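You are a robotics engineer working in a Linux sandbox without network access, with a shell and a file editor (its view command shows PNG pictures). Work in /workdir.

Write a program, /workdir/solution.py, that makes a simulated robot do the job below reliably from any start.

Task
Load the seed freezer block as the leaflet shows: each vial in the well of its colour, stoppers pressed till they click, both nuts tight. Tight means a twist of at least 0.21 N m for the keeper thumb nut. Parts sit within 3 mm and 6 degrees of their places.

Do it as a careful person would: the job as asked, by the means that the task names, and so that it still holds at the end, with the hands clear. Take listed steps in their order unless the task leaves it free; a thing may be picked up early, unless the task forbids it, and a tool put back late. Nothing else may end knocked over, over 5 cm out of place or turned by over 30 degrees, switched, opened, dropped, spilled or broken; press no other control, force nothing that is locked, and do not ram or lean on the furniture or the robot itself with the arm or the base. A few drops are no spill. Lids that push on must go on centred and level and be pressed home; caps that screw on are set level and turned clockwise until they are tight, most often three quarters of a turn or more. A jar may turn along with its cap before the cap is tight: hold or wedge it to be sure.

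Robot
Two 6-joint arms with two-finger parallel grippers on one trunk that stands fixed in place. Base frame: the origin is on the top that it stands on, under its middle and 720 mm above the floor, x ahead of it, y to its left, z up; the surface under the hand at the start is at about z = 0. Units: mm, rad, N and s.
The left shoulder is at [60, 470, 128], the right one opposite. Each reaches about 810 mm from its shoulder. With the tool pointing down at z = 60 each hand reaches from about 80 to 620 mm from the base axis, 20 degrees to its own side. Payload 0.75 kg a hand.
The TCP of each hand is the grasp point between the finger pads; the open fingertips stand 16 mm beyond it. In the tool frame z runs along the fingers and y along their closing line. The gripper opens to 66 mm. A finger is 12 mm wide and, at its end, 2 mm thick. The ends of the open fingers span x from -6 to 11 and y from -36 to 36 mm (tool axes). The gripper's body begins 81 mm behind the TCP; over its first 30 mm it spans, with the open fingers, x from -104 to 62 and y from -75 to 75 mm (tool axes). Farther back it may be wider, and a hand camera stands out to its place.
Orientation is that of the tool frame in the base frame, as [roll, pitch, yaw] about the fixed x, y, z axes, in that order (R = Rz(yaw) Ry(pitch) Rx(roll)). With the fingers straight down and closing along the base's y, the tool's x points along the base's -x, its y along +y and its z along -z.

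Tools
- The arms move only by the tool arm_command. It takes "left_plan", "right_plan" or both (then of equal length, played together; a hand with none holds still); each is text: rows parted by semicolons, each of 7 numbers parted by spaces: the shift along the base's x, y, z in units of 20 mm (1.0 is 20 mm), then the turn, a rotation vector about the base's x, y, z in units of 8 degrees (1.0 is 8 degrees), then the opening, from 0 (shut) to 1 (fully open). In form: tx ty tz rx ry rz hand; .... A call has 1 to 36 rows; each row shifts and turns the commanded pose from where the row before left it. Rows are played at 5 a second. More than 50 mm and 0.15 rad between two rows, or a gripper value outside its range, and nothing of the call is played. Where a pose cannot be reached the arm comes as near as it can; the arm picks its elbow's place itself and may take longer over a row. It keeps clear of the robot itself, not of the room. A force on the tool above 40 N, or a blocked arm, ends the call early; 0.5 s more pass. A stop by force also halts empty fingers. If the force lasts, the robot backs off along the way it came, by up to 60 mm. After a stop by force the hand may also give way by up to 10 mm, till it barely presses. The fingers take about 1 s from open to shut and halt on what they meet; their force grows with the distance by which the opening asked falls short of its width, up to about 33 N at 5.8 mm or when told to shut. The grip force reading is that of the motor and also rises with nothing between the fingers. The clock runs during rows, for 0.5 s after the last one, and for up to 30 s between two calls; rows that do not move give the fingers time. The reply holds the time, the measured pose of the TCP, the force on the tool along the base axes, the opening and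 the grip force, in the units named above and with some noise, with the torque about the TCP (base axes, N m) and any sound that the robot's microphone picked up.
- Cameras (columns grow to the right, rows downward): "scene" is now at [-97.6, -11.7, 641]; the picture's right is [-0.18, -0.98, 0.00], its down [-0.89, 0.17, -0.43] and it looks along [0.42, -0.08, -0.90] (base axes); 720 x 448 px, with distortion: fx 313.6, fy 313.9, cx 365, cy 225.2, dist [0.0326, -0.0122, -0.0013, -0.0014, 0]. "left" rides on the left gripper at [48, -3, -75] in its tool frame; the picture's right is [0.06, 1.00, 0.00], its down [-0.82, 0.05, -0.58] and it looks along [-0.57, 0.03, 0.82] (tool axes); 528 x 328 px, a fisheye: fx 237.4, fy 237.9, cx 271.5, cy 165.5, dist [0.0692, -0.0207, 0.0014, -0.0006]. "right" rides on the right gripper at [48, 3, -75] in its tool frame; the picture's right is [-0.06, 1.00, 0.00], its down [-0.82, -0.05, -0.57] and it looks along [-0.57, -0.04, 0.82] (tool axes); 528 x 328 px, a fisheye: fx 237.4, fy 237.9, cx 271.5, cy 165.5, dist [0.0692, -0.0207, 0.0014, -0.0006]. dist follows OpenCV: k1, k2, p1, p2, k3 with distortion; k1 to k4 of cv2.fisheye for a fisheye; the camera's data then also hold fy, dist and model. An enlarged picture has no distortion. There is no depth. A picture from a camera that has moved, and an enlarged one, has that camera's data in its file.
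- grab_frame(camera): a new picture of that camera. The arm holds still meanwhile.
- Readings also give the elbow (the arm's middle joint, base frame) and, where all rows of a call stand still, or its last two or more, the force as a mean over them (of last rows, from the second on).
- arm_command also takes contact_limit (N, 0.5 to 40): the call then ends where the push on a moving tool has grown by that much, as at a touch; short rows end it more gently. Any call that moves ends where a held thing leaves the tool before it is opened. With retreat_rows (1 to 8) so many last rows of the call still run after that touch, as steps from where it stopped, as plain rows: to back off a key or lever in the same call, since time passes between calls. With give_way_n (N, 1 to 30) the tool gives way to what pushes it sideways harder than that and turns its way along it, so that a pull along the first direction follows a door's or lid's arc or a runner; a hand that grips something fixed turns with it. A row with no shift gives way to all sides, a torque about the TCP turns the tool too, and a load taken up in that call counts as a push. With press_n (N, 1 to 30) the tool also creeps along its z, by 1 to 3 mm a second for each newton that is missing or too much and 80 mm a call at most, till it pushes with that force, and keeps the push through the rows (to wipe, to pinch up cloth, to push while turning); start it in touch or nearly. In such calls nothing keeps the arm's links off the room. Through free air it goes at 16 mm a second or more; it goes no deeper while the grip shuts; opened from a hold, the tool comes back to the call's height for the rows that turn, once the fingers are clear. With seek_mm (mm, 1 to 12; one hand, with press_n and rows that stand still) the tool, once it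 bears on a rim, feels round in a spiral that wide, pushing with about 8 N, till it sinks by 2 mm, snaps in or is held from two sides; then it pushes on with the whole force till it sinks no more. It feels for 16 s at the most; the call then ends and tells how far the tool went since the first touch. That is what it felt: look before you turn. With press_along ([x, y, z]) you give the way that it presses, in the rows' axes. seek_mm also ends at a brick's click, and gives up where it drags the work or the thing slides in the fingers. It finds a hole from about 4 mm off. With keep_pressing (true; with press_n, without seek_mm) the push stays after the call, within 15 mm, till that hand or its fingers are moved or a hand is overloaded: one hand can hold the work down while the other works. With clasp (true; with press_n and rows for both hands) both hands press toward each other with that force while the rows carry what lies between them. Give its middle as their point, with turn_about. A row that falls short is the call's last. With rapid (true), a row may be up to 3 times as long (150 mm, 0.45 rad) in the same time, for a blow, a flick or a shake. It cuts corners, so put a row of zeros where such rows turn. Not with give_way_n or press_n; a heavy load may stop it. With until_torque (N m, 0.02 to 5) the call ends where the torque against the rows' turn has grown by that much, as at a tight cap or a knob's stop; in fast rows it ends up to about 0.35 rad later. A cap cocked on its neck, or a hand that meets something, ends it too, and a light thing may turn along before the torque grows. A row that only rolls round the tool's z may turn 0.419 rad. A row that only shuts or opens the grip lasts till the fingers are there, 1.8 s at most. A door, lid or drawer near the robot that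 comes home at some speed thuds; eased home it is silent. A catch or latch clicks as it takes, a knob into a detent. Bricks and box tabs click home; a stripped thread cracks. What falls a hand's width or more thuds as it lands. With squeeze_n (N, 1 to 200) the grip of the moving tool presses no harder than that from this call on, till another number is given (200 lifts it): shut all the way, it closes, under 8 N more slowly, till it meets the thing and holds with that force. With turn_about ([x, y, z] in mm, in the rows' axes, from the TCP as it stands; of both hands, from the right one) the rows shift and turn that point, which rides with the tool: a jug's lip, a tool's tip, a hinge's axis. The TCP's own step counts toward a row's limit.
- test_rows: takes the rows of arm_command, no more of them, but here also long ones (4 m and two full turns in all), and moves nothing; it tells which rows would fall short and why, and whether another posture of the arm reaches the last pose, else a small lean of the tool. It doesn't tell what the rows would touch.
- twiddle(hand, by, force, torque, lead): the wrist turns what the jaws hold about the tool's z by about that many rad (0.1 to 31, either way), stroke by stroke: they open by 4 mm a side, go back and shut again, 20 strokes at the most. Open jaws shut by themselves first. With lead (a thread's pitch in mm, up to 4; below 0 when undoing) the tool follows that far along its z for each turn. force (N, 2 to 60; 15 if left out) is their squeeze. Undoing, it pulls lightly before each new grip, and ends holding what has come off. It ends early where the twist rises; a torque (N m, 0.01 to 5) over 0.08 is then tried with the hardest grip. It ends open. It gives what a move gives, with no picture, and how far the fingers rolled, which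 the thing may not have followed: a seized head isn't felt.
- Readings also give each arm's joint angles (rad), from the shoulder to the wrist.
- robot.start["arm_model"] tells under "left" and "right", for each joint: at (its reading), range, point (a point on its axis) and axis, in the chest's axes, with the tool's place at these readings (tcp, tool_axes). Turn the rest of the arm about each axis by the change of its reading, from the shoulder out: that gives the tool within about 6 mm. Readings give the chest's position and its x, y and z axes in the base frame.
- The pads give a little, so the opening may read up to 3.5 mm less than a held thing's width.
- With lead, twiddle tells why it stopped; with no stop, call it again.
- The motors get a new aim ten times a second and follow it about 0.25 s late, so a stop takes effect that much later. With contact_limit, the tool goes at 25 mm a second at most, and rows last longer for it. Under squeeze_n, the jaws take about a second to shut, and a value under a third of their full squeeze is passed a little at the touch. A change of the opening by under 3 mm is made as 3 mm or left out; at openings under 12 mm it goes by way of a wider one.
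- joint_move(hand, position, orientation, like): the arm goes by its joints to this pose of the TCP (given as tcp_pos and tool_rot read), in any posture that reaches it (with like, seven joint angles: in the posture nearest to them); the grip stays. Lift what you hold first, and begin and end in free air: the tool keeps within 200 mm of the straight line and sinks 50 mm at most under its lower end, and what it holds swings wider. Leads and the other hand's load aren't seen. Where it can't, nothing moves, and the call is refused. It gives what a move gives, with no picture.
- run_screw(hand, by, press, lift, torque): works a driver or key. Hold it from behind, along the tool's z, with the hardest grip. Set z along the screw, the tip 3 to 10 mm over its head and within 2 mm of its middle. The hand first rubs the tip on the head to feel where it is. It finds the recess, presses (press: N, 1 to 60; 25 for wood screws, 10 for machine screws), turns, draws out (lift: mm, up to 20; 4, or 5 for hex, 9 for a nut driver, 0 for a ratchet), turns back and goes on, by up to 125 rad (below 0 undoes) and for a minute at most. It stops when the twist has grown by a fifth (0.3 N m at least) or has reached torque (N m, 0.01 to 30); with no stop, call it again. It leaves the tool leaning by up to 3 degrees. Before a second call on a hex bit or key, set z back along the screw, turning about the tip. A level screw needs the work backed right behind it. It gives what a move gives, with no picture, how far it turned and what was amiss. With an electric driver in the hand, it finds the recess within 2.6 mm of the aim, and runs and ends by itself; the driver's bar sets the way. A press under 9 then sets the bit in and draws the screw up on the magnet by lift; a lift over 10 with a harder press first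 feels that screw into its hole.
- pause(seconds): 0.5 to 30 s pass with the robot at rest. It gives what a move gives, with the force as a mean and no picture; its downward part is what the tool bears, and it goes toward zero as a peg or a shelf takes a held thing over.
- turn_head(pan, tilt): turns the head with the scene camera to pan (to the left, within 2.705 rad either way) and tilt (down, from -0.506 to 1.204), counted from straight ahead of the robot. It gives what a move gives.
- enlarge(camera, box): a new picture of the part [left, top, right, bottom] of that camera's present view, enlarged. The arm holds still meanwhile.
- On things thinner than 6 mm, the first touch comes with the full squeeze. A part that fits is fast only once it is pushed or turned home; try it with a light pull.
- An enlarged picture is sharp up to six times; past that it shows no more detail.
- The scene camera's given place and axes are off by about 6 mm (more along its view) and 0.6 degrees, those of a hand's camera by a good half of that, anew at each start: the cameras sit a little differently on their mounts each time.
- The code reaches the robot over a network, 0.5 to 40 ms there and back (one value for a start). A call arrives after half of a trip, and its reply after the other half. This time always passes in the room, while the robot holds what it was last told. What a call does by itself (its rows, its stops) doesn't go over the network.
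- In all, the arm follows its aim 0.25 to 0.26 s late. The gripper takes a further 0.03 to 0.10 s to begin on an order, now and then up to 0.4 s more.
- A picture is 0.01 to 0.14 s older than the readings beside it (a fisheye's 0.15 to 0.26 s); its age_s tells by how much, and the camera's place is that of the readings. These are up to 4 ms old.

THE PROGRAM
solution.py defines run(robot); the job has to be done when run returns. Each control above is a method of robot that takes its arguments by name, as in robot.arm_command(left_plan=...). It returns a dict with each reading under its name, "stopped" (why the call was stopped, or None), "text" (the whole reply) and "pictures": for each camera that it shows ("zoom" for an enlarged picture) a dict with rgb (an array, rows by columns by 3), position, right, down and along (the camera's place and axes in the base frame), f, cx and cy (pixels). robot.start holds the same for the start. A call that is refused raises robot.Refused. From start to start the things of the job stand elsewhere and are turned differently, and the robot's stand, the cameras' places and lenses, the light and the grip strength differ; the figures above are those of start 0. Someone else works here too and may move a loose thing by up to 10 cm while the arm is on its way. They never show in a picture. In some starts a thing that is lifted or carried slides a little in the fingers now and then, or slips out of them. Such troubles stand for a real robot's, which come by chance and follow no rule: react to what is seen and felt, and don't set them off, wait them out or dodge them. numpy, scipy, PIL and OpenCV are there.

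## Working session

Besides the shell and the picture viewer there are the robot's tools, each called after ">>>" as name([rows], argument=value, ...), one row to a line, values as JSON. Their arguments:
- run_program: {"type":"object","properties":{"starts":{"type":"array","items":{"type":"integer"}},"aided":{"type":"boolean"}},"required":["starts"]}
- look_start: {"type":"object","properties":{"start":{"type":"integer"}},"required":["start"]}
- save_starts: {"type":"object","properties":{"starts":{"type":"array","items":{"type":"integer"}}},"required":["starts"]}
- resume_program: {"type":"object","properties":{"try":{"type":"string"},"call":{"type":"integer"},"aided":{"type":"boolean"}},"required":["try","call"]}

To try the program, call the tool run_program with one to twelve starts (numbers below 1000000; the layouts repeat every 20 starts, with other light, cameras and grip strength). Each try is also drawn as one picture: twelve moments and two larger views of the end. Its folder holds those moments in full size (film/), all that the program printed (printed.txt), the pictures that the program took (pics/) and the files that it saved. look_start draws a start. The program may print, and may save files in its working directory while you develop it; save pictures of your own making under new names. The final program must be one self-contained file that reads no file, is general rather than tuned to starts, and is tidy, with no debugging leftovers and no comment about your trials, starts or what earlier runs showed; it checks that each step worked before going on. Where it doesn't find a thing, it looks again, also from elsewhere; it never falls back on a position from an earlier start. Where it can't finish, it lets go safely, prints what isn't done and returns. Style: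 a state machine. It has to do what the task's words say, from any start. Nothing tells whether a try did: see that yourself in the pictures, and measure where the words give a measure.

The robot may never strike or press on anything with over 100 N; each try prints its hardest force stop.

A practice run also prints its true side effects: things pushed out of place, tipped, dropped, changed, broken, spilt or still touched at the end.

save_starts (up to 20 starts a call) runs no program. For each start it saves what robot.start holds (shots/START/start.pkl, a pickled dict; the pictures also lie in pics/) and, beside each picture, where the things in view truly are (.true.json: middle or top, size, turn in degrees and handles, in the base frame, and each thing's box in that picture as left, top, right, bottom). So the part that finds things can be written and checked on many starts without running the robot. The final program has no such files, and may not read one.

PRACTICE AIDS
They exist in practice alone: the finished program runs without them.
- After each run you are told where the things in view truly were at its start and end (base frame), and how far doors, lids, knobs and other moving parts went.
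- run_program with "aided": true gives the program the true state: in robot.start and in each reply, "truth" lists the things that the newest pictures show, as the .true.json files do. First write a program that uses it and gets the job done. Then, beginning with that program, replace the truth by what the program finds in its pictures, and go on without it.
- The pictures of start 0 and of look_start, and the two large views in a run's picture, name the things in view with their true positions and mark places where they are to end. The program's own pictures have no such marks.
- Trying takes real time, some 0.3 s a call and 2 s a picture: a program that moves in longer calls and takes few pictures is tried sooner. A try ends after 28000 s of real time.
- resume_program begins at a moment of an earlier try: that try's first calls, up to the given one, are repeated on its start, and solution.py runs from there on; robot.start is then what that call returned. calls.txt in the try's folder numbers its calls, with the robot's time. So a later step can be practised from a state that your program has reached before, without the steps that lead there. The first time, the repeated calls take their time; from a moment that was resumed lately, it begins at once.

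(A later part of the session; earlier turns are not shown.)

```bash
cd /workdir && cat src/60_plan.py src/70_hand.py
```

```text
# ---------------------------------------------------------------- planning

@dataclass(frozen=True)
class Grip:
    height: float       # of the part's point that comes between the pads
    depth: float        # of that point beyond the TCP
    width: float        # what the fingers read when they hold the part

    @property
    def opening(self):
        return self.width + 13


GRIPS = {"vial": Grip(46, 6, 22.6), "cartridge": Grip(54, 6, 22.6), "stopper": Grip(14, 8.5, 23.8),
         "nut": Grip(11, 10.5, 26.2), "plate": Grip(17, 9, 13.0)}
CARRY_HEIGHT = 125.0    # of a part's underside
TILTS = (0.0, 0.15, -0.15, 0.3, -0.3, 0.42, -0.42, 0.52, -0.52, 0.62, -0.62, 0.72)
CLOCKWISE = -np.arange(48) * np.pi / 24
LEAST_ELBOW = 0.55
TOO_COSTLY = 60.0


def grip_pose(kind, tilt):
    """The pose of the tool in the axes of a part that it grips."""
    grip, rotation = GRIPS[kind], tool_rotation(0.0, tilt)
    return pose(grip.height * UP - rotation @ [2.5, 0, grip.depth], rotation)


def lattice(*ticks):
    return np.stack(np.meshgrid(*ticks), -1).reshape(-1, len(ticks))


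BODY_POINTS = np.vstack([lattice(np.linspace(-104, 62, 10), np.linspace(-75, 75, 9), [-81.0]),
                         lattice(np.linspace(-104, 62, 7), np.linspace(-75, 75, 6), [-120.0]),
                         lattice(np.linspace(30, 70, 4), np.linspace(-22, 22, 4), [-60.0])])


def finger_points(width):
    z, back, front, thick = FINGER_SECTIONS[::-1].T
    return np.vstack([lattice(np.linspace(np.interp(at, z, back), np.interp(at, z, front), 4),
                              np.outer((-1, 1), width / 2 + np.array([0, np.interp(at, z, thick)])).ravel(), [at])
                      for at in (16, 9, 2, -6, -14, -22, -31, -42, -56)])


def part_points(kind):
    """Points on the outside of a part."""
    if kind == "plate":
        return lattice(np.linspace(-1, 1, 22) * PLATE_HALF[0], np.linspace(-1, 1, 7) * PLATE_HALF[1], [0.0])
    return np.vstack([circle_points(radius, z, 8) for radius, *ends in SHAPES[kind] for z in ends])


def clearance(arm, tools, width, solids, load=np.zeros((0, 3))):
    """The room that is left around the hand, its load and the forearm, beyond what they may be off."""
    points = np.vstack([BODY_POINTS, finger_points(width), load])
    placed = carry(tools, points)
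    room = distance_to(solids, placed, 40) - 1.5 - 0.04 * np.linalg.norm(points, axis=1)
    over_table = placed[..., :len(BODY_POINTS), 2] - 7
    elbow, wrist, _ = arm.kin.links(arm.kin.joints(tools))
    forearm = wrist[..., None, :] + np.linspace(0, 0.8, 6)[:, None] * (elbow - wrist)[..., None, :]
    return np.concatenate([room, over_table, distance_to(solids, forearm, 80) - 45], -1).min(-1)


def wrist_of(arm, tools):
    """The wrist's place as seen from the shoulder."""
    return tools[..., :3, 3] - arm.kin.hand * tools[..., :3, 2] - arm.kin.shoulder


def raised(arm, tools, rise):
    """Poses straight above others, or nearer to the shoulder where the arm is too short for that."""
    tools = shifted(tools, np.multiply.outer(rise, UP))
    wrist, kin = wrist_of(arm, tools), arm.kin
    longest = kin.upper ** 2 + kin.fore ** 2 + 2 * kin.upper * kin.fore * np.cos(LEAST_ELBOW)
    excess = np.hypot(wrist[..., 0], wrist[..., 1]) - np.sqrt(np.maximum(longest - wrist[..., 2] ** 2, 0))
    return shifted(tools, -unit(wrist * [1, 1, 0]) * np.maximum(excess, 0)[..., None])


def strain(arm, tools):
    """The cost of the postures for some poses; a stretched arm is hard to aim."""
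    q = arm.kin.joints(tools)
    cost = (np.maximum(1.0 - q[..., 2], 0) / 0.22) ** 2 + (q[..., 3] / 0.7) ** 2 + 0.03 * q[..., 5] ** 2
    return np.where((arm.kin.slack(q) > 0.08) & (q[..., 2] > LEAST_ELBOW), cost, np.inf)


def ways_in(arm, kind, where, grip, solids):
    """The poses of a tool with some grip on a part, turned step by step about the part's axis, and their costs."""
    tools = where @ pose(rotation=about(2, CLOCKWISE[::24] if kind == "plate" else CLOCKWISE)) @ grip
    costs = strain(arm, tools)
    fit = np.isfinite(costs)
    if fit.any():
        rises = (CARRY_HEIGHT - where[2, 3]) * np.array([0, 0.1, 0.25, 0.5, 1])
        way = raised(arm, tools[fit][:, None], rises)
        reached = arm.kin.slack(arm.kin.joints(way)).min(1) > 0.03
        room = clearance(arm, way, GRIPS[kind].opening, solids).min(1)
        costs[fit] += np.where(reached, 4 * np.exp(-room / 2.5), np.inf)
    return tools, costs


def ways_to_take(arm, part, grip, world):
    return ways_in(arm, part.kind, part.pose, grip, world.solids(without=[part]))


def ways_to_put(arm, part, where, grip, world):
    """As ways_in. A nut over the block must have room for its first turn as well."""
    tools, costs = ways_in(arm, part.kind, where, grip, world.solids(without=[part]))
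    if part.kind == "nut" and where[2, 3] > BLOCK_TOP:
        costs = costs + 0.2 * np.max([np.roll(costs, -k) for k in range(8)], 0)
    return tools, costs


@dataclass
class Plan:
    """How one hand moves a part: to its seat, or to a spot on the table within the other hand's reach."""
    cost: float
    hand: "Hand"
    part: Part
    grip: np.ndarray
    spot: np.ndarray = None


def plan_move(hands, part, target, world):
    """The cheapest way for one hand to take a part and put it at a pose."""
    best = Plan(np.inf, None, part, None)
    for tilt in TILTS:
        grip = grip_pose(part.kind, tilt)
        for hand in hands:
            cost = (tilt / 0.35) ** 2
            if cost < best.cost:
                cost += ways_to_take(hand, part, grip, world)[1].min()
            if cost < best.cost:
                cost += ways_to_put(hand, part, target, grip, world)[1].min()
            if cost < best.cost:
                best = Plan(cost, hand, part, grip)
    return best


def free_spots(part, world, ranking):
    """Flat poses with room for a part, in the order of a ranking of places, and well apart."""
    places = GRID[::8, ::8][ndimage.binary_erosion(world.table, iterations=25)[::8, ::8]]
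    solids, given = world.solids(without=[part]), []
    yaws = np.arange(8) * np.pi / 8 if part.kind == "plate" else np.zeros(1)
    for place in places[np.argsort(ranking(places))]:
        if all(np.linalg.norm(place - other) > 40 for other in given):
            spots = pose(place, about(2, yaws))
            roomy = spots[distance_to(solids, carry(spots, part_points(part.kind)), 40).min(1) > 32]
            given += [place] * bool(len(roomy))
            yield from roomy


def plan_step(hands, part, seat, world):
    """The plan for bringing a part to its seat, or the first half of it if the hands must share the way."""
    best = plan_move(hands, part, seat, world)
    if best.cost < 9:
        return best
    giver, taker = sorted(hands, key=lambda hand: np.linalg.norm(part.middle - hand.kin.shoulder)
                          - np.linalg.norm(seat[:3, 3] - hand.kin.shoulder))

    def farther_shoulder(places):
        return np.max([np.linalg.norm(places - hand.kin.shoulder, axis=1) for hand in hands], 0)

    for spot in islice(free_spots(part, world, farther_shoulder), 14 if part.kind == "plate" else 4):
        first = plan_move([giver], part, spot, world)
        if first.cost + 3 < best.cost:
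            with moved(part, spot):
                cost = first.cost + 3 + plan_move([taker], part, seat, world).cost
            if cost < best.cost:
                best = Plan(cost, giver, part, first.grip, spot)
    return best


@contextmanager
def moved(part, where):
    """Supposes a part to be elsewhere for a while."""
    real, part.pose = part.pose, where
    yield
    part.pose = real


def plan_stroke(hands, nut, world):
    """The hand and the first pose for the longest clockwise turn of a nut on its stud."""
    best = (-np.inf, None, None)
    for hand in hands:
        for tilt in TILTS:
            grip = grip_pose("nut", tilt)
            tools, costs = ways_in(hand, "nut", nut, grip, world.solids())
            lengths = np.cumprod([np.roll(costs < 6, -k) for k in range(len(costs))], 0).sum(0)
            merits = np.where(lengths > 3, np.log(lengths + 1) - abs(tilt) - 0.08 * np.minimum(costs, 6), -np.inf)
            if merits.max() > best[0]:
                best = merits.max(), hand, tools[merits.argmax()]
    return best[1:]


def sweep(arm, start, goal):
    """Poses from one pose to another, with the wrist going round the shoulder. What is upright stays so."""
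    (first, last), ends = arm.kin.joints(np.array([start, goal])), wrist_of(arm, np.array([start, goal]))
    spin = last[0] - first[0] - last[5] + first[5]
    rest = turn_vector(about(2, -spin) @ goal[:3, :3] @ start[:3, :3].T)
    radii = np.hypot(ends[:, 0], ends[:, 1])
    length = np.linalg.norm([radii.max() * (last[0] - first[0]), radii[1] - radii[0], ends[1, 2] - ends[0, 2]])
    count = int(max(length / 27, (abs(spin) + np.linalg.norm(rest)) / 0.1)) + 3
    share = 0.5 - 0.5 * np.cos(np.pi * np.arange(count + 1) / count)
    waist, radius, height = (a + share * (b - a) for a, b in ((first[0], last[0]), radii, ends[:, 2]))
    rotations = about(2, share * spin) @ turn(share[:, None] * rest) @ start[:3, :3]
    wrists = arm.kin.shoulder + np.column_stack([radius * np.cos(waist), radius * np.sin(waist), height])
    return pose(wrists + arm.kin.hand * rotations[..., 2], rotations)


def route(arm, goal, width, solids, load):
    """A sweep to the goal, drawn in and lifted as far as needed to keep clear of things; None if none does."""
    plain = sweep(arm, arm.tool(), goal)
    bump = np.minimum(1.5 * np.sin(np.linspace(0, np.pi, len(plain))), 1)
    inward = -unit(wrist_of(arm, plain) * [1, 1, 0]) * bump[:, None]
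    ends = clearance(arm, plain[[0, -1]], width, solids, load)
    wanted = np.minimum(8, np.where(np.arange(len(plain)) < len(plain) / 2, ends[0], ends[1]) - 1 + 9 * bump)
    best = (-5, None)
    for pull, rise in sorted(lattice([0, 30, 70, 120, 180, 250], [0, 25, 60]), key=sum):
        tools = raised(arm, shifted(plain, pull * inward), rise * bump)
        q = arm.kin.joints(tools)
        if arm.kin.slack(q[2:]).min() > -0.1 and np.abs(np.diff(q, axis=0)).max() < 1:
            spare = (clearance(arm, tools, width, solids, load) - wanted).min()
            if spare >= 0:
                return tools[1:]
            if spare > best[0]:
                best = spare, tools[1:]
    return best[1]


def calibration_poses(arm, world, count):
    """Poses above the studs' height from which the hand camera sees the rings, chosen to tell the most."""
    random, block = np.random.default_rng(0), world.block
    centre, n = block[:3, 3] + BLOCK_TOP * UP, 3000
    places = centre + np.column_stack([random.uniform(-220, 220, (n, 2)), random.uniform(120, 190, n)])
    heading = np.arctan2(*(places - arm.kin.shoulder)[:, 1::-1].T)
    rotations = (about(2, heading) @ about(0, random.uniform(-0.25, 0.25, n))
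                 @ about(1, np.pi - random.uniform(-0.15, 0.45, n)) @ about(2, random.uniform(-2.4, 2.4, n)))
    tools = pose(places, rotations)
    q = arm.kin.joints(tools)
    rings = carry(block, [(*well, BLOCK_TOP) for well in WELLS.values()])
    local = carry(inverse(tools @ arm.mount), rings)
    pixels = lens_pixels(arm.lens, local) / arm.lens["rgb"].shape[1::-1]
    distance = np.linalg.norm(local.mean(1), axis=1)
    good = ((arm.kin.slack(q) > 0.05) & (q[:, 2] > 0.7) & (np.abs(pixels[..., 0] - 0.5) < 0.3).all(1)
            & (pixels[..., 1] > 0.03).all(1) & (pixels[..., 1] < 0.62).all(1) & (distance < 330))
    good[good] = clearance(arm, tools[good], FULL_OPENING, world.solids()) > 25
    q, tools, distance = q[good], tools[good], distance[good]
    cameras = arm.true_camera(q, arm.USUAL)
    slopes = np.stack([pose_vector(inverse(block) @ arm.true_camera(q, arm.USUAL + 1e-3 * step) @ inverse(cameras) @ block)
                       for step in np.diag(arm.SPREAD)], -1) / 1e-3
    slopes /= np.array([0.4, 0.4, 0.5, 0.005, 0.005, 0.003])[:, None] * (distance / 200)[:, None, None] ** 2
    gains, known, chosen = np.swapaxes(slopes, 1, 2) @ slopes, np.eye(len(arm.SPREAD)), []
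    for _ in range(min(count, len(q))):
        chosen.append(np.linalg.slogdet(known + gains)[1].argmax())
        known = known + gains[chosen[-1]]
    return tools[sorted(chosen, key=lambda i: q[i, 5])]


# ---------------------------------------------------------------- the hands

def levelled(where):
    return flat_pose(where[0, 3], where[1, 3], yaw_of(where), where[2, 3])


def apart(one, other):
    """How far two poses are apart, seen from above."""
    return np.linalg.norm((one - other)[:2, 3])


class Hand(Arm):
    """An arm that finds its way among the things, and sees and holds parts."""

    def __init__(self, robot, side):
        super().__init__(robot, side)
        self.world = None
        self.part = None        # what it holds
        self.held = None        # the pose of that in the tool's axes

    def load(self):
        return self.tool() @ self.held

    def aim_at(self, target):
        """The tool pose that has the held part at a pose, turned about its axis as it is now."""
        yaw = yaw_of(inverse(target) @ self.load())
        if self.part.kind == "plate":
            yaw = np.pi * np.round(yaw / np.pi)
        return target @ flat_pose(0, 0, yaw) @ inverse(self.held)

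    # motion

    def go(self, tools, **options):
        stopped = self.follow(tools, **options)
        if stopped:
            raise Trouble(f"the {self.side} arm was stopped: {stopped}")

    def travel(self, goal):
        load = carry(self.held, part_points(self.part.kind)) if self.part else np.zeros((0, 3))
        tools = route(self, goal, self.opening, self.world.solids(), load)
        if tools is None:
            raise Trouble(f"the {self.side} arm finds no free way")
        self.go(tools)

    def go_above(self, tool, rise):
        """Goes up or down over a pose, slowly where it is near."""
        ends = np.sqrt(np.maximum([self.tool()[2, 3] - tool[2, 3], rise], 0) + 4)
        rises = np.linspace(*ends, int(abs(ends[1] - ends[0]) / 1.1) + 2)[1:] ** 2 - 4
        self.go(raised(self, tool, rises))

    def lift(self):
        tool = self.tool()
        lowest = carry(self.load(), part_points(self.part.kind))[:, 2].min() if self.part else tool[2, 3] - 20
        if lowest < CARRY_HEIGHT - 8:
            self.go_above(tool, CARRY_HEIGHT - lowest)

    def park(self):
        rest = pose(self.kin.shoulder + [230, 0, 100], tool_rotation(0, 0))
        if apart(self.tool(), rest) > 20:
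            self.lift()
            self.travel(rest)

    def shut(self, kind):
        """Shuts the fingers. Tells whether they have met something of a part's width."""
        self.open_to(0, 2)
        return self.grips(kind)

    def grips(self, kind):
        return abs(self.read("grip_width") - GRIPS[kind].width) < 3

    def let_go(self, kind):
        self.open_to(GRIPS[kind].opening, 2)
        self.part = self.held = None

    # sight

    def hidden(self, view, points, solids):
        """A mask of the fingers and of those solids that stand before some points."""
        rays = points + np.linspace(0.03, 0.9, 30)[:, None, None] * (view.eye - points)
        return view.covered | view.outline(hulls_of(s for s in solids if s.distance(rays).min() < 2), 3)

    def scan(self, place, reach):
        """Looks for loose parts around a place."""
        view = self.look(place * [1, 1, 0] + box_hull((reach, reach), 0, 70))
        self.world.update(Scan(view, self.world, place, reach))

    def find(self, kind, where, reach, solids):
        """Where a part that stands near a pose is exactly; None if it isn't there."""
        points = carry(where, part_points(kind))
        view = self.look(np.vstack([points + shift for shift in box_hull((reach + 6, reach + 6), -3, 6)]))
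        covered = self.hidden(view, points[::3], solids)
        spread = [reach, reach, 2.5, 0.005, 0.005, 0.04 if kind == "plate" else 0.001]
        fit = locate(view, OUTLINES[kind], where, reach, spread, covered)
        fit = fit_outline(view, OUTLINES[kind], fit.pose, spread, covered, 4)
        return levelled(fit.pose) if fit.share > 0.55 and fit.count > 30 else None

    def sight_load(self):
        """Measures how the part lies between the fingers."""
        kind, where = self.part.kind, self.load()
        if not self.grips(kind):
            raise Trouble(f"the {self.part.name} has slipped")
        points = carry(where, part_points(kind))
        view = self.look(np.vstack([points + shift for shift in box_hull((12, 12), -12, 12)]))
        spread, plane = [3, 3, 3, 0.05, 0.05, 0.04 if kind == "plate" else 0.001], self.tool()[:3, [0, 2]].T
        fit = locate(view, OUTLINES[kind], where, 5, spread, view.covered, plane)
        fit = fit_outline(view, OUTLINES[kind], fit.pose, spread, view.covered, 4)
        if fit.share < 0.55:
            raise Trouble(f"the {self.part.name} isn't seen in the hand")
        self.held = inverse(self.tool()) @ fit.pose

    def sight_block(self, reach, spread):
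        block = self.world.block
        view = self.look(carry(block, box_hull(BLOCK_HALF + reach, BLOCK_TOP, BLOCK_TOP + 20)))
        solids = self.world.load_solids() + [solid for part in self.world.loose for solid in part.solids()]
        if self.part:
            solids += solids_of(self.part.kind, self.load())
        covered = self.hidden(view, carry(block, block_outline(view.eye)[::6, :3]), solids)
        fit = locate(view, block_outline, block, reach, spread, covered)
        return view, fit_outline(view, block_outline, fit.pose, spread, covered, 4)

    def find_block(self):
        """The block's pose as this hand sees it from where it is."""
        for reach in (4, 25):
            _, fit = self.sight_block(reach, [reach, reach, 2, 0.004, 0.004, 0.004 * reach])
            if fit.share > 0.55 and fit.count > 40:
                self.world.places["block"] = flat_pose(*fit.pose[:2, 3], yaw_of(fit.pose))
                return fit.pose
        raise Trouble("the block isn't where it was")
```

```bash
cd /workdir && cat src/80_job.py dev/hooks.py dev/trace.py dev/lib.py dev/show.py
```

```text
# ---------------------------------------------------------------- the job

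PECKS = np.array([(0, 0), (0, 0), (1, 0), (-1, 0), (0, 1), (0, -1), (1.4, 1.4), (-1.4, -1.4), (-1.4, 1.4), (1.4, -1.4)])
PRESS_FORCES = (6, 10, 14, 18, 21, 24, 27)
NUT_PITCH = 1.0
NUT_TWIST = 0.43        # as the wrist's motor reads it; twice what is asked
MOST_TROUBLES = 8       # in one step


class Job:
    """The state machine. Each state is a method that returns the name of the next."""

    def __init__(self, robot):
        self.robot = robot
        self.hands = [Hand(robot, side) for side in ("left", "right")]
        self.world = World(self.hands)
        for hand in self.hands:
            hand.world = self.world
        self.calibration = Calibration(self.hands)
        self.steps = list(STEPS)
        self.plan = None
        self.goal = None        # the tool pose for the grasp or the fit that comes next
        self.troubles = 0
        self.turned = 0.0       # of the nut in hand

    def run(self):
        state = "get_ready"
        while state:
            try:
                state = getattr(self, state)()
            except (Trouble, self.robot.Refused) as trouble:
                self.troubles += 1
                print(f"While fitting {self.step.words}: {trouble}")
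                if state == "give_up":
                    return
                state = "recover" if self.troubles < MOST_TROUBLES else "give_up"

    @property
    def step(self):
        return self.steps[0]

    @property
    def hand(self):
        return self.plan.hand

    @property
    def seat(self):
        return self.world.block @ self.step.seat

    # getting to know the table

    def scene_view(self, picture):
        return View(picture, camera_pose(picture) @ small_pose(self.calibration.scene_error))

    def find_block(self, view):
        where = Scan(view, self.world).block()
        fit = where is not None and locate(view, block_outline, where, 8, [10, 10, 10, 0.03, 0.03, 0.05], view.covered)
        return fit if fit and fit.share > 0.4 else None

    def map_table(self, view):
        scan = Scan(view, self.world)
        self.world.table = scan.table()
        found = {"rack": scan.rack(), "leaflet": scan.leaflet()}
        self.world.places.update({name: where for name, where in found.items() if where is not None})
        self.world.loose = []
        self.world.update(scan)

    def get_ready(self):
        for hand in self.hands:
            hand.park()
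        for pan in (0.0, 0.4, -0.4):
            picture = survey_picture(self.robot, pan)
            view = self.scene_view(picture)
            fit = self.find_block(view)
            if fit:
                break
        else:
            raise Trouble("the block isn't to be seen")
        self.calibration.new_block_place(fit.pose)
        self.calibration.add("scene", camera_pose(picture), view, fit)
        self.calibration.solve()
        self.world.places["block"] = self.calibration.block
        self.map_table(self.scene_view(picture))
        self.picture = picture
        return "calibrate"

    def calibrate(self):
        for hand in self.hands:
            for tool in calibration_poses(hand, self.world, 8):
                hand.travel(tool)
                reach = 40 if len(self.calibration.sightings[hand]) < 3 else 15
                view, fit = hand.sight_block(reach, [10, 10, 10, 0.07, 0.07, 0.07])
                if fit.share > 0.7 and fit.count > 120:
                    self.calibration.add(hand, hand.motors(), view, fit)
                    self.calibration.solve()
                    self.world.places["block"] = self.calibration.block
            hand.park()
            if len(self.calibration.sightings[hand]) < 5:
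                raise Trouble(f"the {hand.side} hand's camera hasn't seen the block well enough")
        self.map_table(self.scene_view(self.picture))
        return "choose"

    def survey(self, pan=0.0):
        for hand in self.hands:
            hand.park()
        view = self.scene_view(survey_picture(self.robot, pan))
        fit = self.find_block(view)
        if fit and (apart(fit.pose, self.world.block) > 4 or abs(yaw_of(inverse(fit.pose) @ self.world.block)) > 0.03):
            self.world.places["block"] = flat_pose(*fit.pose[:2, 3], yaw_of(fit.pose))
        self.world.update(Scan(view, self.world))
        return "choose"

    def search(self):
        """Looks for a missing part with the scene camera turned aside, then with the hands' cameras."""
        for pan in (0.0, 0.4, -0.4):
            self.survey(pan)
            if self.candidates():
                return "choose"
        raise Trouble(f"no {self.step.name} is to be seen")

    # taking a part

    def candidates(self):
        return self.world.nearest(self.step.name, self.seat[:3, 3])

    def choose(self):
        if not self.steps:
            return "finish"
        if not self.candidates():
            return "search"
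        self.plan = min((plan_step(self.hands, part, self.seat, self.world) for part in self.candidates()[:2]),
                        key=lambda plan: plan.cost)
        if self.plan.cost > TOO_COSTLY:
            raise Trouble(f"neither hand can move the {self.step.name}")
        for hand in self.hands:
            if hand is not self.hand:
                hand.park()
        return "approach"

    def cheapest(self, tools, costs):
        """Of some poses, the best for the hand as it stands."""
        if costs.min() > TOO_COSTLY:
            raise Trouble(f"the {self.hand.side} hand has no room")
        turns = np.abs(self.hand.kin.joints(tools)[:, 5] - self.hand.motors()[5])
        return tools[np.argmin(costs + 0.1 * turns)]

    def approach(self):
        hand, part = self.hand, self.plan.part
        self.goal = self.cheapest(*ways_to_take(hand, part, self.plan.grip, self.world))
        hand.lift()
        hand.opening = FULL_OPENING
        hand.travel(raised(hand, self.goal, CARRY_HEIGHT))
        hand.scan(part.middle, 160 if part.kind == "plate" else 110)
        seen = self.world.nearest(part.name, part.middle)
        if not seen or apart(seen[0].pose, part.pose) > 10:
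            self.troubles += 0.25
            return "choose"
        self.plan.part = seen[0]
        goal = self.cheapest(*ways_to_take(hand, seen[0], self.plan.grip, self.world))
        if np.linalg.norm(pose_vector(inverse(goal) @ self.goal)[3:]) > 0.2:
            hand.travel(raised(hand, goal, CARRY_HEIGHT))
        self.goal = goal
        return "grasp"

    def follow_part(self, reach):
        """Looks at the part to be taken and aims the grasp anew. Returns how far it was off."""
        part = self.plan.part
        where = self.hand.find(part.kind, part.pose, reach, self.world.solids(without=[part, "rack"]))
        if where is None:
            self.world.loose.remove(part)
            raise Trouble(f"the {part.name} isn't where it was")
        off, self.goal, part.pose = apart(where, part.pose), where @ inverse(levelled(part.pose)) @ self.goal, where
        return off

    def grasp(self):
        hand, part = self.hand, self.plan.part
        grip = GRIPS[part.kind]
        hand.opening = grip.opening
        hand.go_above(self.goal, HEIGHTS[part.kind] - grip.height + 26)
        if not any(self.follow_part(12) < 3 for _ in range(4)):
            raise Trouble(f"the {part.name} is moving")
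        hand.go_above(self.goal, 2)
        for _ in range(3):
            hand.settle(self.goal, 1.0, 1.2)
            if self.follow_part(5) < 1.2:
                break
        if not hand.shut(part.kind):
            raise Trouble(f"the fingers have missed the {part.name}")
        self.world.loose.remove(part)
        hand.part, hand.held = part, inverse(hand.tool()) @ part.pose
        hand.lift()
        hand.sight_load()
        return "carry"

    # putting it in its place

    def carry(self):
        hand, spot = self.hand, self.plan.spot
        target = self.seat if spot is None else spot
        hand.lift()
        self.goal = self.cheapest(*ways_to_put(hand, hand.part, target, inverse(hand.held), self.world))
        hand.travel(raised(hand, self.goal, CARRY_HEIGHT - target[2, 3]))
        hand.sight_load()
        return "insert" if spot is None else "set_down"

    def bear_down(self, target):
        """Lowers the held part till it rests at a pose."""
        hand = self.hand
        for force in (1.5, 3.5, 6):
            hand.go(line(hand.tool(), hand.aim_at(shifted(target, -UP)), 3), push=-force * UP)
            if hand.load()[2, 3] < target[2, 3] + 1:
                break

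    def set_down(self):
        hand, spot, part = self.hand, self.plan.spot, self.hand.part
        hand.go_above(hand.aim_at(spot), 8)
        self.bear_down(shifted(spot, -1.5 * UP))
        part.pose = flat_pose(*hand.load()[:2, 3], yaw_of(hand.load()))
        hand.let_go(part.kind)
        self.world.loose.append(part)
        hand.lift()
        return "choose"

    def gone_in(self, block):
        """Whether the held part is below its entry; of the plate, both ends."""
        ends = [(*stud, 0) for stud in STUDS] if self.step.kind == "plate" else [(0, 0, 0)]
        return carry(inverse(block) @ self.hand.load(), ends)[:, 2].max() < self.step.entry - 2.7

    def insert(self):
        hand, step = self.hand, self.step
        depth = step.entry - step.height
        hand.sounds = ""
        hand.go_above(hand.aim_at(self.seat), depth + 13)
        for number, peck in enumerate(PECKS * (1 if step.kind in ("nut", "plate") else 1.8)):
            if number < 2:
                block = hand.find_block()
                hand.sight_load()
            seat = block @ step.seat @ flat_pose(*peck)
            hand.settle(hand.aim_at(shifted(seat, (depth + 3.5) * UP)), 0.55, 1.5, hand.held[:3, 3])
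            for deep, force in ((min(depth, 7), 0.5), (min(depth + 1.5, 9), 2.5)):
                hand.go(line(hand.tool(), hand.aim_at(shifted(seat, (depth - deep) * UP)), 2.5), push=-force * UP)
                if self.gone_in(block):
                    break
            hand.sight_load()
            if self.gone_in(block):
                self.bear_down(block @ step.seat)
                self.turned = 0.0
                return {"stopper": "press", "nut": "turn_nut"}.get(step.kind, "release")
            hand.go_above(hand.tool(), 11)
        raise Trouble(f"the {step.name} doesn't go in")

    def press(self):
        hand = self.hand
        aim = hand.tool()
        for force in PRESS_FORCES:
            if "snap" in hand.sounds:
                break
            hand.press(shifted(aim, (hand.tool() - aim)[2, 3] * UP), force)
        hand.follow([hand.tool()], push=0 * UP)
        if "snap" not in hand.sounds:
            print("no click")
        return "release"

    def stroke(self, angles):
        """Poses that turn the held nut clockwise by some angles, as far as the arm can follow."""
        hand = self.hand
        nut = pose(hand.load()[:3, 3])
        tools = nut @ pose(np.outer(angles, -UP) * NUT_PITCH / (2 * np.pi), about(2, -angles)) @ inverse(nut) @ hand.tool()
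        free = (strain(hand, tools) < 6) & (clearance(hand, shifted(tools, 5 * UP), GRIPS["nut"].width, self.world.solids()) > 0)
        return tools[:np.cumprod(free).sum()]

    def turn_nut(self):
        hand = self.hand
        tools, before = self.stroke(-CLOCKWISE[1:]), hand.tool()
        stopped = len(tools) and hand.follow(tools, push=-UP, until_torque=0.15)
        self.turned += len(tools) * -CLOCKWISE[1]
        if stopped and hand.load()[2, 3] < NUT_SEATED + 2:
            return "tighten"
        if self.turned > 60:
            raise Trouble("the nut doesn't run down")
        return "regrip"

    def regrip(self):
        hand, part, nut = self.hand, self.hand.part, pose(self.hand.load()[:3, 3])
        hand.let_go("nut")
        hand.go_above(hand.tool(), 22)
        self.plan.hand, self.goal = plan_stroke(self.hands, shifted(nut, (self.step.height - nut[2, 3]) * UP), self.world)
        self.goal = shifted(self.goal, (nut[2, 3] - self.step.height) * UP)
        if self.hand is not hand:
            hand.park()
            hand = self.hand
            hand.opening = GRIPS["nut"].opening
        hand.travel(raised(hand, self.goal, 22))
        where = hand.find("nut", nut, 6, [])
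        if where is None:
            raise Trouble("the nut isn't on its stud")
        self.goal = shifted(self.goal, (where - nut)[:3, 3])
        hand.go_above(self.goal, 1)
        hand.settle(self.goal, 0.7, 1.0)
        if not hand.shut("nut"):
            raise Trouble("the fingers have missed the nut")
        hand.part, hand.held = part, inverse(hand.tool()) @ where
        return "turn_nut"

    def tighten(self):
        hand, twists = self.hand, [0.0]
        for tool in self.stroke(np.arange(1, 20) * 0.04):
            hand.follow([tool], push=0 * UP)
            twists.append(hand.motor_torques()[5] / -tool[2, 2])
            if np.mean(twists[-2:]) > NUT_TWIST:
                return "release"
        return "regrip"

    def release(self):
        hand, step = self.hand, self.step
        hand.let_go(step.kind)
        hand.go_above(hand.tool(), HEIGHTS[step.kind] - GRIPS[step.kind].height + 26)
        return "check"

    def check(self):
        hand, step = self.hand, self.step
        home = pose((*step.place, NUT_SEATED if step.kind == "nut" else step.height))
        where = hand.find(step.kind, self.world.block @ home, 5, self.world.load_solids() * (step.kind not in ("stopper", "nut", "plate")))
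        if where is None or np.abs(carry(inverse(self.world.block @ home), where[:3, 3])).max() > 4:
            raise Trouble(f"the {step.name} isn't in its place")
        self.world.seated.append(Part(step.kind, home, step.colour))
        self.steps.pop(0)
        self.troubles = 0
        return "choose"

    # ends

    def recover(self):
        return "give_up"

    def give_up(self):
        print("Not done:", ", ".join(step.words for step in self.steps))

    def finish(self):
        for hand in self.hands:
            hand.park()
        print("The block is loaded.")


def run(robot):
    Job(robot).run()
# ---- development only
import pickle as _pickle, time as _time, base64 as _b64, zlib as _zlib, io as _io
np.set_printoptions(precision=2, suppress=True, linewidth=170)
_LOG=[]; _SPY=[None]; _STATE=None
def dbg(*a):
    with open('dbg.txt','a') as f: print('[%d]'%(_SPY[0].n if _SPY[0] else 0),*a,file=f)
class Spy:
    def __init__(s,r): s._r=r; s.start=r.start; s.Refused=r.Refused; s.n=0; s.truth=r.start.get('truth'); s.t=0; _SPY[0]=s
    def __getattr__(s,name):
        fn=getattr(s._r,name)
        def call(**k):
            r=fn(**k); s.n+=1
            if r.get('truth'): s.truth=r['truth']
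            s.t=r.get('t',s.t)
            _LOG.append((s.n,name,k,{a:v for a,v in r.items() if a!='pictures'}))
            if r.get('stopped'): dbg('STOPPED',name,r['stopped'])
            return r
        return call
class _P(_pickle.Pickler):
    def persistent_id(s,o):
        if isinstance(o,Spy): return 'robot'
        if isinstance(o,type) and o.__name__ in globals() and globals()[o.__name__] is o and o.__module__==Spy.__module__: return 'class '+o.__name__
    def reducer_override(s,o):
        if type(o).__module__==Spy.__module__ and not isinstance(o,(type,Spy)) and hasattr(o,'__dict__') and not callable(o): return (_new,(type(o).__name__,),o.__dict__)
        return NotImplemented
def _new(name): return object.__new__(globals()[name])
class _P(_pickle.Pickler):
    def persistent_id(s,o):
        if isinstance(o,Spy): return 'robot'
        if o is _new: return 'new'
        if isinstance(o,np.ndarray) and o.ndim==3 and o.size>100000: return ('img',o.shape)
    def reducer_override(s,o):
        if type(o).__name__ in globals() and globals()[type(o).__name__] is type(o) and type(o).__module__==Spy.__module__: return (_new,(type(o).__name__,),o.__dict__)
        return NotImplemented
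class _U(_pickle.Unpickler):
    def persistent_load(s,i): return _SPY[0] if i=='robot' else _new if i=='new' else np.zeros(i[1],np.uint8)
def checkpoint(name,obj):
    with open('ck_%s_%d.pkl'%(name,_SPY[0].n),'wb') as f: _P(f).dump((_SPY[0].n,obj))
def restore():
    n,obj=_U(_io.BytesIO(_zlib.decompress(_b64.b64decode(_STATE)))).load(); _SPY[0].n=n; return obj
def save_log(r):
    _pickle.dump(_LOG,open('calls.pkl','wb')); _pickle.dump(r.start,open('start.pkl','wb'))
def pv(T): return pose_vector(T)*[1,1,1,57.3,57.3,57.3]
# ---- tracing of the state machine (development only)
STATES="get_ready calibrate survey search choose approach grasp carry set_down insert press press_tips turn_nut regrip tighten release check recover give_up finish".split()
import traceback as _tb
_KEEP=[True]
def _truth(name,near):
    L=[t for t in (_SPY[0].truth or []) if name in t['name']]
    if not L: return None
    t=min(L,key=lambda t:np.linalg.norm(np.array(t['centre'][:2])-near[:2])); return np.array(t['centre']),t['yaw'],t['tilt']
def _small(view):
    ok,b=cv2.imencode('.jpg',np.clip(view.rgb,0,255).astype(np.uint8),[1,93]); return b
def keep(name,view,**k):
    _pickle.dump(dict(f=view.f,centre=view.centre,camera=view.camera,jpg=_small(view),covered=cv2.imencode('.png',k.pop('covered',view.covered))[1],**k),open('v_%04d_%s.pkl'%(_SPY[0].n,name),'wb'))
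_LAST={}
def _wrap(cls,name,after):
    f=getattr(cls,name)
    def g(s,*a,**k):
        _LAST.pop('fit',None); pre=_LAST['pre']=dict(held=getattr(s,'held',None))
        try: r=f(s,*a,**k)
        except Trouble: after(s,'TROUBLE',pre,*a,**k); raise
        after(s,r,pre,*a,**k); return r
    setattr(cls,name,g)
_fo=fit_outline
def fit_outline(view,outline,where,spread,covered,*a,**k):
    f=_fo(view,outline,where,spread,covered,*a,**k); _LAST['fit']=(view,f,covered); return f
def _a_find(s,r,pre,kind,where,reach,solids):
    v,f,c=_LAST['fit']; t=_truth(kind,f.pose[:3,3])
    dbg('  find',kind,'off',pv(inverse(where)@f.pose)[[0,1,2,5]],'at',f.pose[:3,3],'%.2f'%f.share,f.count,'' if t is None else 'truth %s'%(t,),'NONE' if r is None else '')
    keep('find',v,where=where,fit=f.pose,kind=kind,covered=c,tool=s.tool(),width=s.read('grip_width'))
def _a_load(s,r,pre):
    if 'fit' not in _LAST: return
    v,f,c=_LAST['fit']; H=inverse(s.tool())@f.pose
    dbg('  load',s.part.kind,'chg',pv(inverse(pre['held'])@H),'grip pt',carry(H,GRIPS[s.part.kind].height*UP),'lean %.1f'%np.degrees(lean_of(f.pose)),'z %.1f'%f.pose[2,3],'%.2f'%f.share,f.count,'w',s.read('grip_width'))
    keep('load',v,where=s.tool()@pre['held'],fit=f.pose,kind=s.part.kind,covered=c,tool=s.tool(),width=s.read('grip_width'))
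def _a_block(s,r,pre,reach,spread):
    v,f,c=_LAST['fit']; dbg('  block',s.side,reach,pv(inverse(s.world.block)@f.pose),'%.2f'%f.share,f.count)
    keep('block',v,where=s.world.block,fit=f.pose,kind='block',covered=c,tool=s.tool(),width=s.read('grip_width'))
def _a_settle(s,r,pre,goal,sideways=0,upright=0,point=(0,0,0)): dbg('  settled',carry(s.tool(),point)-carry(goal,point),'q',s.motors())
def _a_press(s,r,pre,tool,force): dbg('  press',force,'F',s.read('wrist_force'),'at',(s.load() if s.part else s.tool())[:3,3],s.sounds)
_wrap(Hand,'find',_a_find); _wrap(Hand,'sight_load',_a_load); _wrap(Hand,'sight_block',_a_block); _wrap(Hand,'settle',_a_settle); _wrap(Hand,'press',_a_press)
_fl=Hand.follow
def _follow(s,tools,push=None,**k):
    r=_fl(s,tools,push,**k)
    if push is not None: dbg('  push',np.array(push)[2],len(tools),'miss',s.tool()[:3,3]-tools[-1][:3,3],'load',s.load()[:3,3] if s.part else '','F',s.read('wrist_force'),'tq %.2f q6 %.2f'%(s.motor_torques()[5],s.motors()[5]),s.sounds)
    return r
Hand.follow=_follow
_up=World.update
def _update(w,scan):
    old=list(w.loose); _up(w,scan); out=[]
    for p in w.loose:
        if p in old: continue
        d=min([apart(p.pose,o.pose) for o in old if o.name==p.name]+[999]); t=_truth(p.kind,p.middle)
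        out.append('%s%s d%.0f%s'%(p.name,p.middle[:2].round(),d,'' if t is None else ' e%.0f'%np.linalg.norm(t[0][:2]-p.middle[:2])))
    gone=['%s%s'%(o.name,o.middle[:2].round()) for o in old if o not in w.loose and min([apart(p.pose,o.pose) for p in w.loose if o.name==p.name]+[999])>20]
    dbg('  scan',len(old),'->',len(w.loose),'; '.join(out),'GONE' if gone else '',*gone)
    keep('scan',scan.view,marks=[carry(p.pose,part_points(p.kind)) for p in w.loose],world=(w.places,[(p.kind,p.pose,p.colour) for p in old],[(p.kind,p.pose,p.colour) for p in w.seated]),window=scan.window)
World.update=_update
def _state(name):
    f=getattr(Job,name)
    def g(s,*a):
        if not a:
            s.state=name
            if name in('choose','recover','regrip','insert','grasp'): checkpoint(name,s)
            dbg('==',name,s.steps[0].words if s.steps else '','t=%.0f'%_SPY[0].t,'cpu %.0f'%_time.process_time(),'real %.0f'%(_time.time()-_T0))
            if globals().get('_STOP') and _STOP(s,name): raise SystemExit
        try: r=f(s,*a)
        except Trouble as e: dbg('TROUBLE',e); raise
        if name=='choose' and r=='approach': p=s.plan; dbg('  plan',p.hand.side,'%.1f'%p.cost,'tilt %.2f'%np.arctan2(p.grip[0,2],-p.grip[2,2]),p.part.middle,'' if p.spot is None else 'SPOT %s'%p.spot[:2,3])
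        return r
    setattr(Job,name,g)
import inspect as _inspect, re as _re
for _n in STATES: 
    if hasattr(Job,_n): _state(_n)
_T0=_time.time()
def run(robot):
    robot=Spy(robot)
    try:
        if _STATE:
            job=restore(); st=job.state
            _first=Job.get_ready; Job.get_ready=lambda s:(setattr(Job,'get_ready',_first),st)[1]
            job.run()
        else: Job(robot).run()
    except SystemExit: pass
    except Exception: dbg(_tb.format_exc()); print(_tb.format_exc()[-600:])
    save_log(robot)
import sys,pickle,glob,json
exec(''.join(open(f).read() for f in sorted(glob.glob('/workdir/src/*.py'))))
np.set_printoptions(precision=2, suppress=True, linewidth=190)
class R: pass
def load(run):
    r=R(); r.start=pickle.load(open(run+'/start.pkl','rb')); return r,pickle.load(open(run+'/calls.pkl','rb'))
def picture(path):
    p=json.load(open(path.replace('.png','.json'))); p['rgb']=cv2.imread(path)[...,::-1].copy(); return p
def draw(view,pts,img,col=(255,0,0),k=1):
    for u in view.pixels(pts): cv2.circle(img,tuple(int(x) for x in ((u+.5)*k-.5)*16),8,col,-1,cv2.LINE_AA,4)
def save(name,img): cv2.imwrite('/workdir/tmp/'+name+'.png',np.clip(img,0,255).astype(np.uint8)[...,::-1])
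def sheet(imgs,cols):
    h=max(i.shape[0] for i in imgs); w=max(i.shape[1] for i in imgs); rows=(len(imgs)+cols-1)//cols
    S=np.zeros((h*rows,w*cols,3),np.uint8)
    for n,i in enumerate(imgs): S[n//cols*h:n//cols*h+i.shape[0],n%cols*w:n%cols*w+i.shape[1]]=np.clip(i,0,255)
    return S
exec(open('/workdir/dev/lib.py').read())
def loadview(f):
    d=pickle.load(open(f,'rb'))
    if 'jpg' in d: d['rgb']=cv2.imdecode(d['jpg'],1); d['covered']=cv2.imdecode(d['covered'],0)
    v=object.__new__(View); v.rgb=d['rgb'].astype(np.float32); v.f=d['f']; v.centre=d['centre']; v.camera=d['camera']; v.covered=d['covered']; v.size=np.array(v.rgb.shape[1::-1]); return v,d
def overlay(f,size=400):
    v,d=loadview(f); k=size/v.size[0]; img=cv2.resize(d['rgb'],None,fx=k,fy=k,interpolation=cv2.INTER_AREA if k<1 else cv2.INTER_CUBIC)
    img=(255*(img/255.)**.7).astype(np.uint8)
    cs,_=cv2.findContours(cv2.resize(v.covered,img.shape[1::-1],interpolation=cv2.INTER_NEAREST),cv2.RETR_LIST,cv2.CHAIN_APPROX_SIMPLE); cv2.drawContours(img,cs,-1,(255,255,0),1)
    if 'fit' in d:
        o=OUTLINES.get(d['kind'],block_outline); rows,px,n=outline_in_view(v,o,d['fit']); draw(v,carry(d['fit'],rows[:,:3]),img,(255,0,0),k)
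    for P in d.get('marks',[]): draw(v,P,img,(0,255,255),k)
    cv2.putText(img,f.split('/')[-1][2:-4],(3,14),0,.45,(255,255,255),1)
    return img
if __name__=='__main__':
    size,cols=int(sys.argv[1]),int(sys.argv[2])
    save('a',sheet([overlay(f,size) for f in sys.argv[3:]],cols))
```

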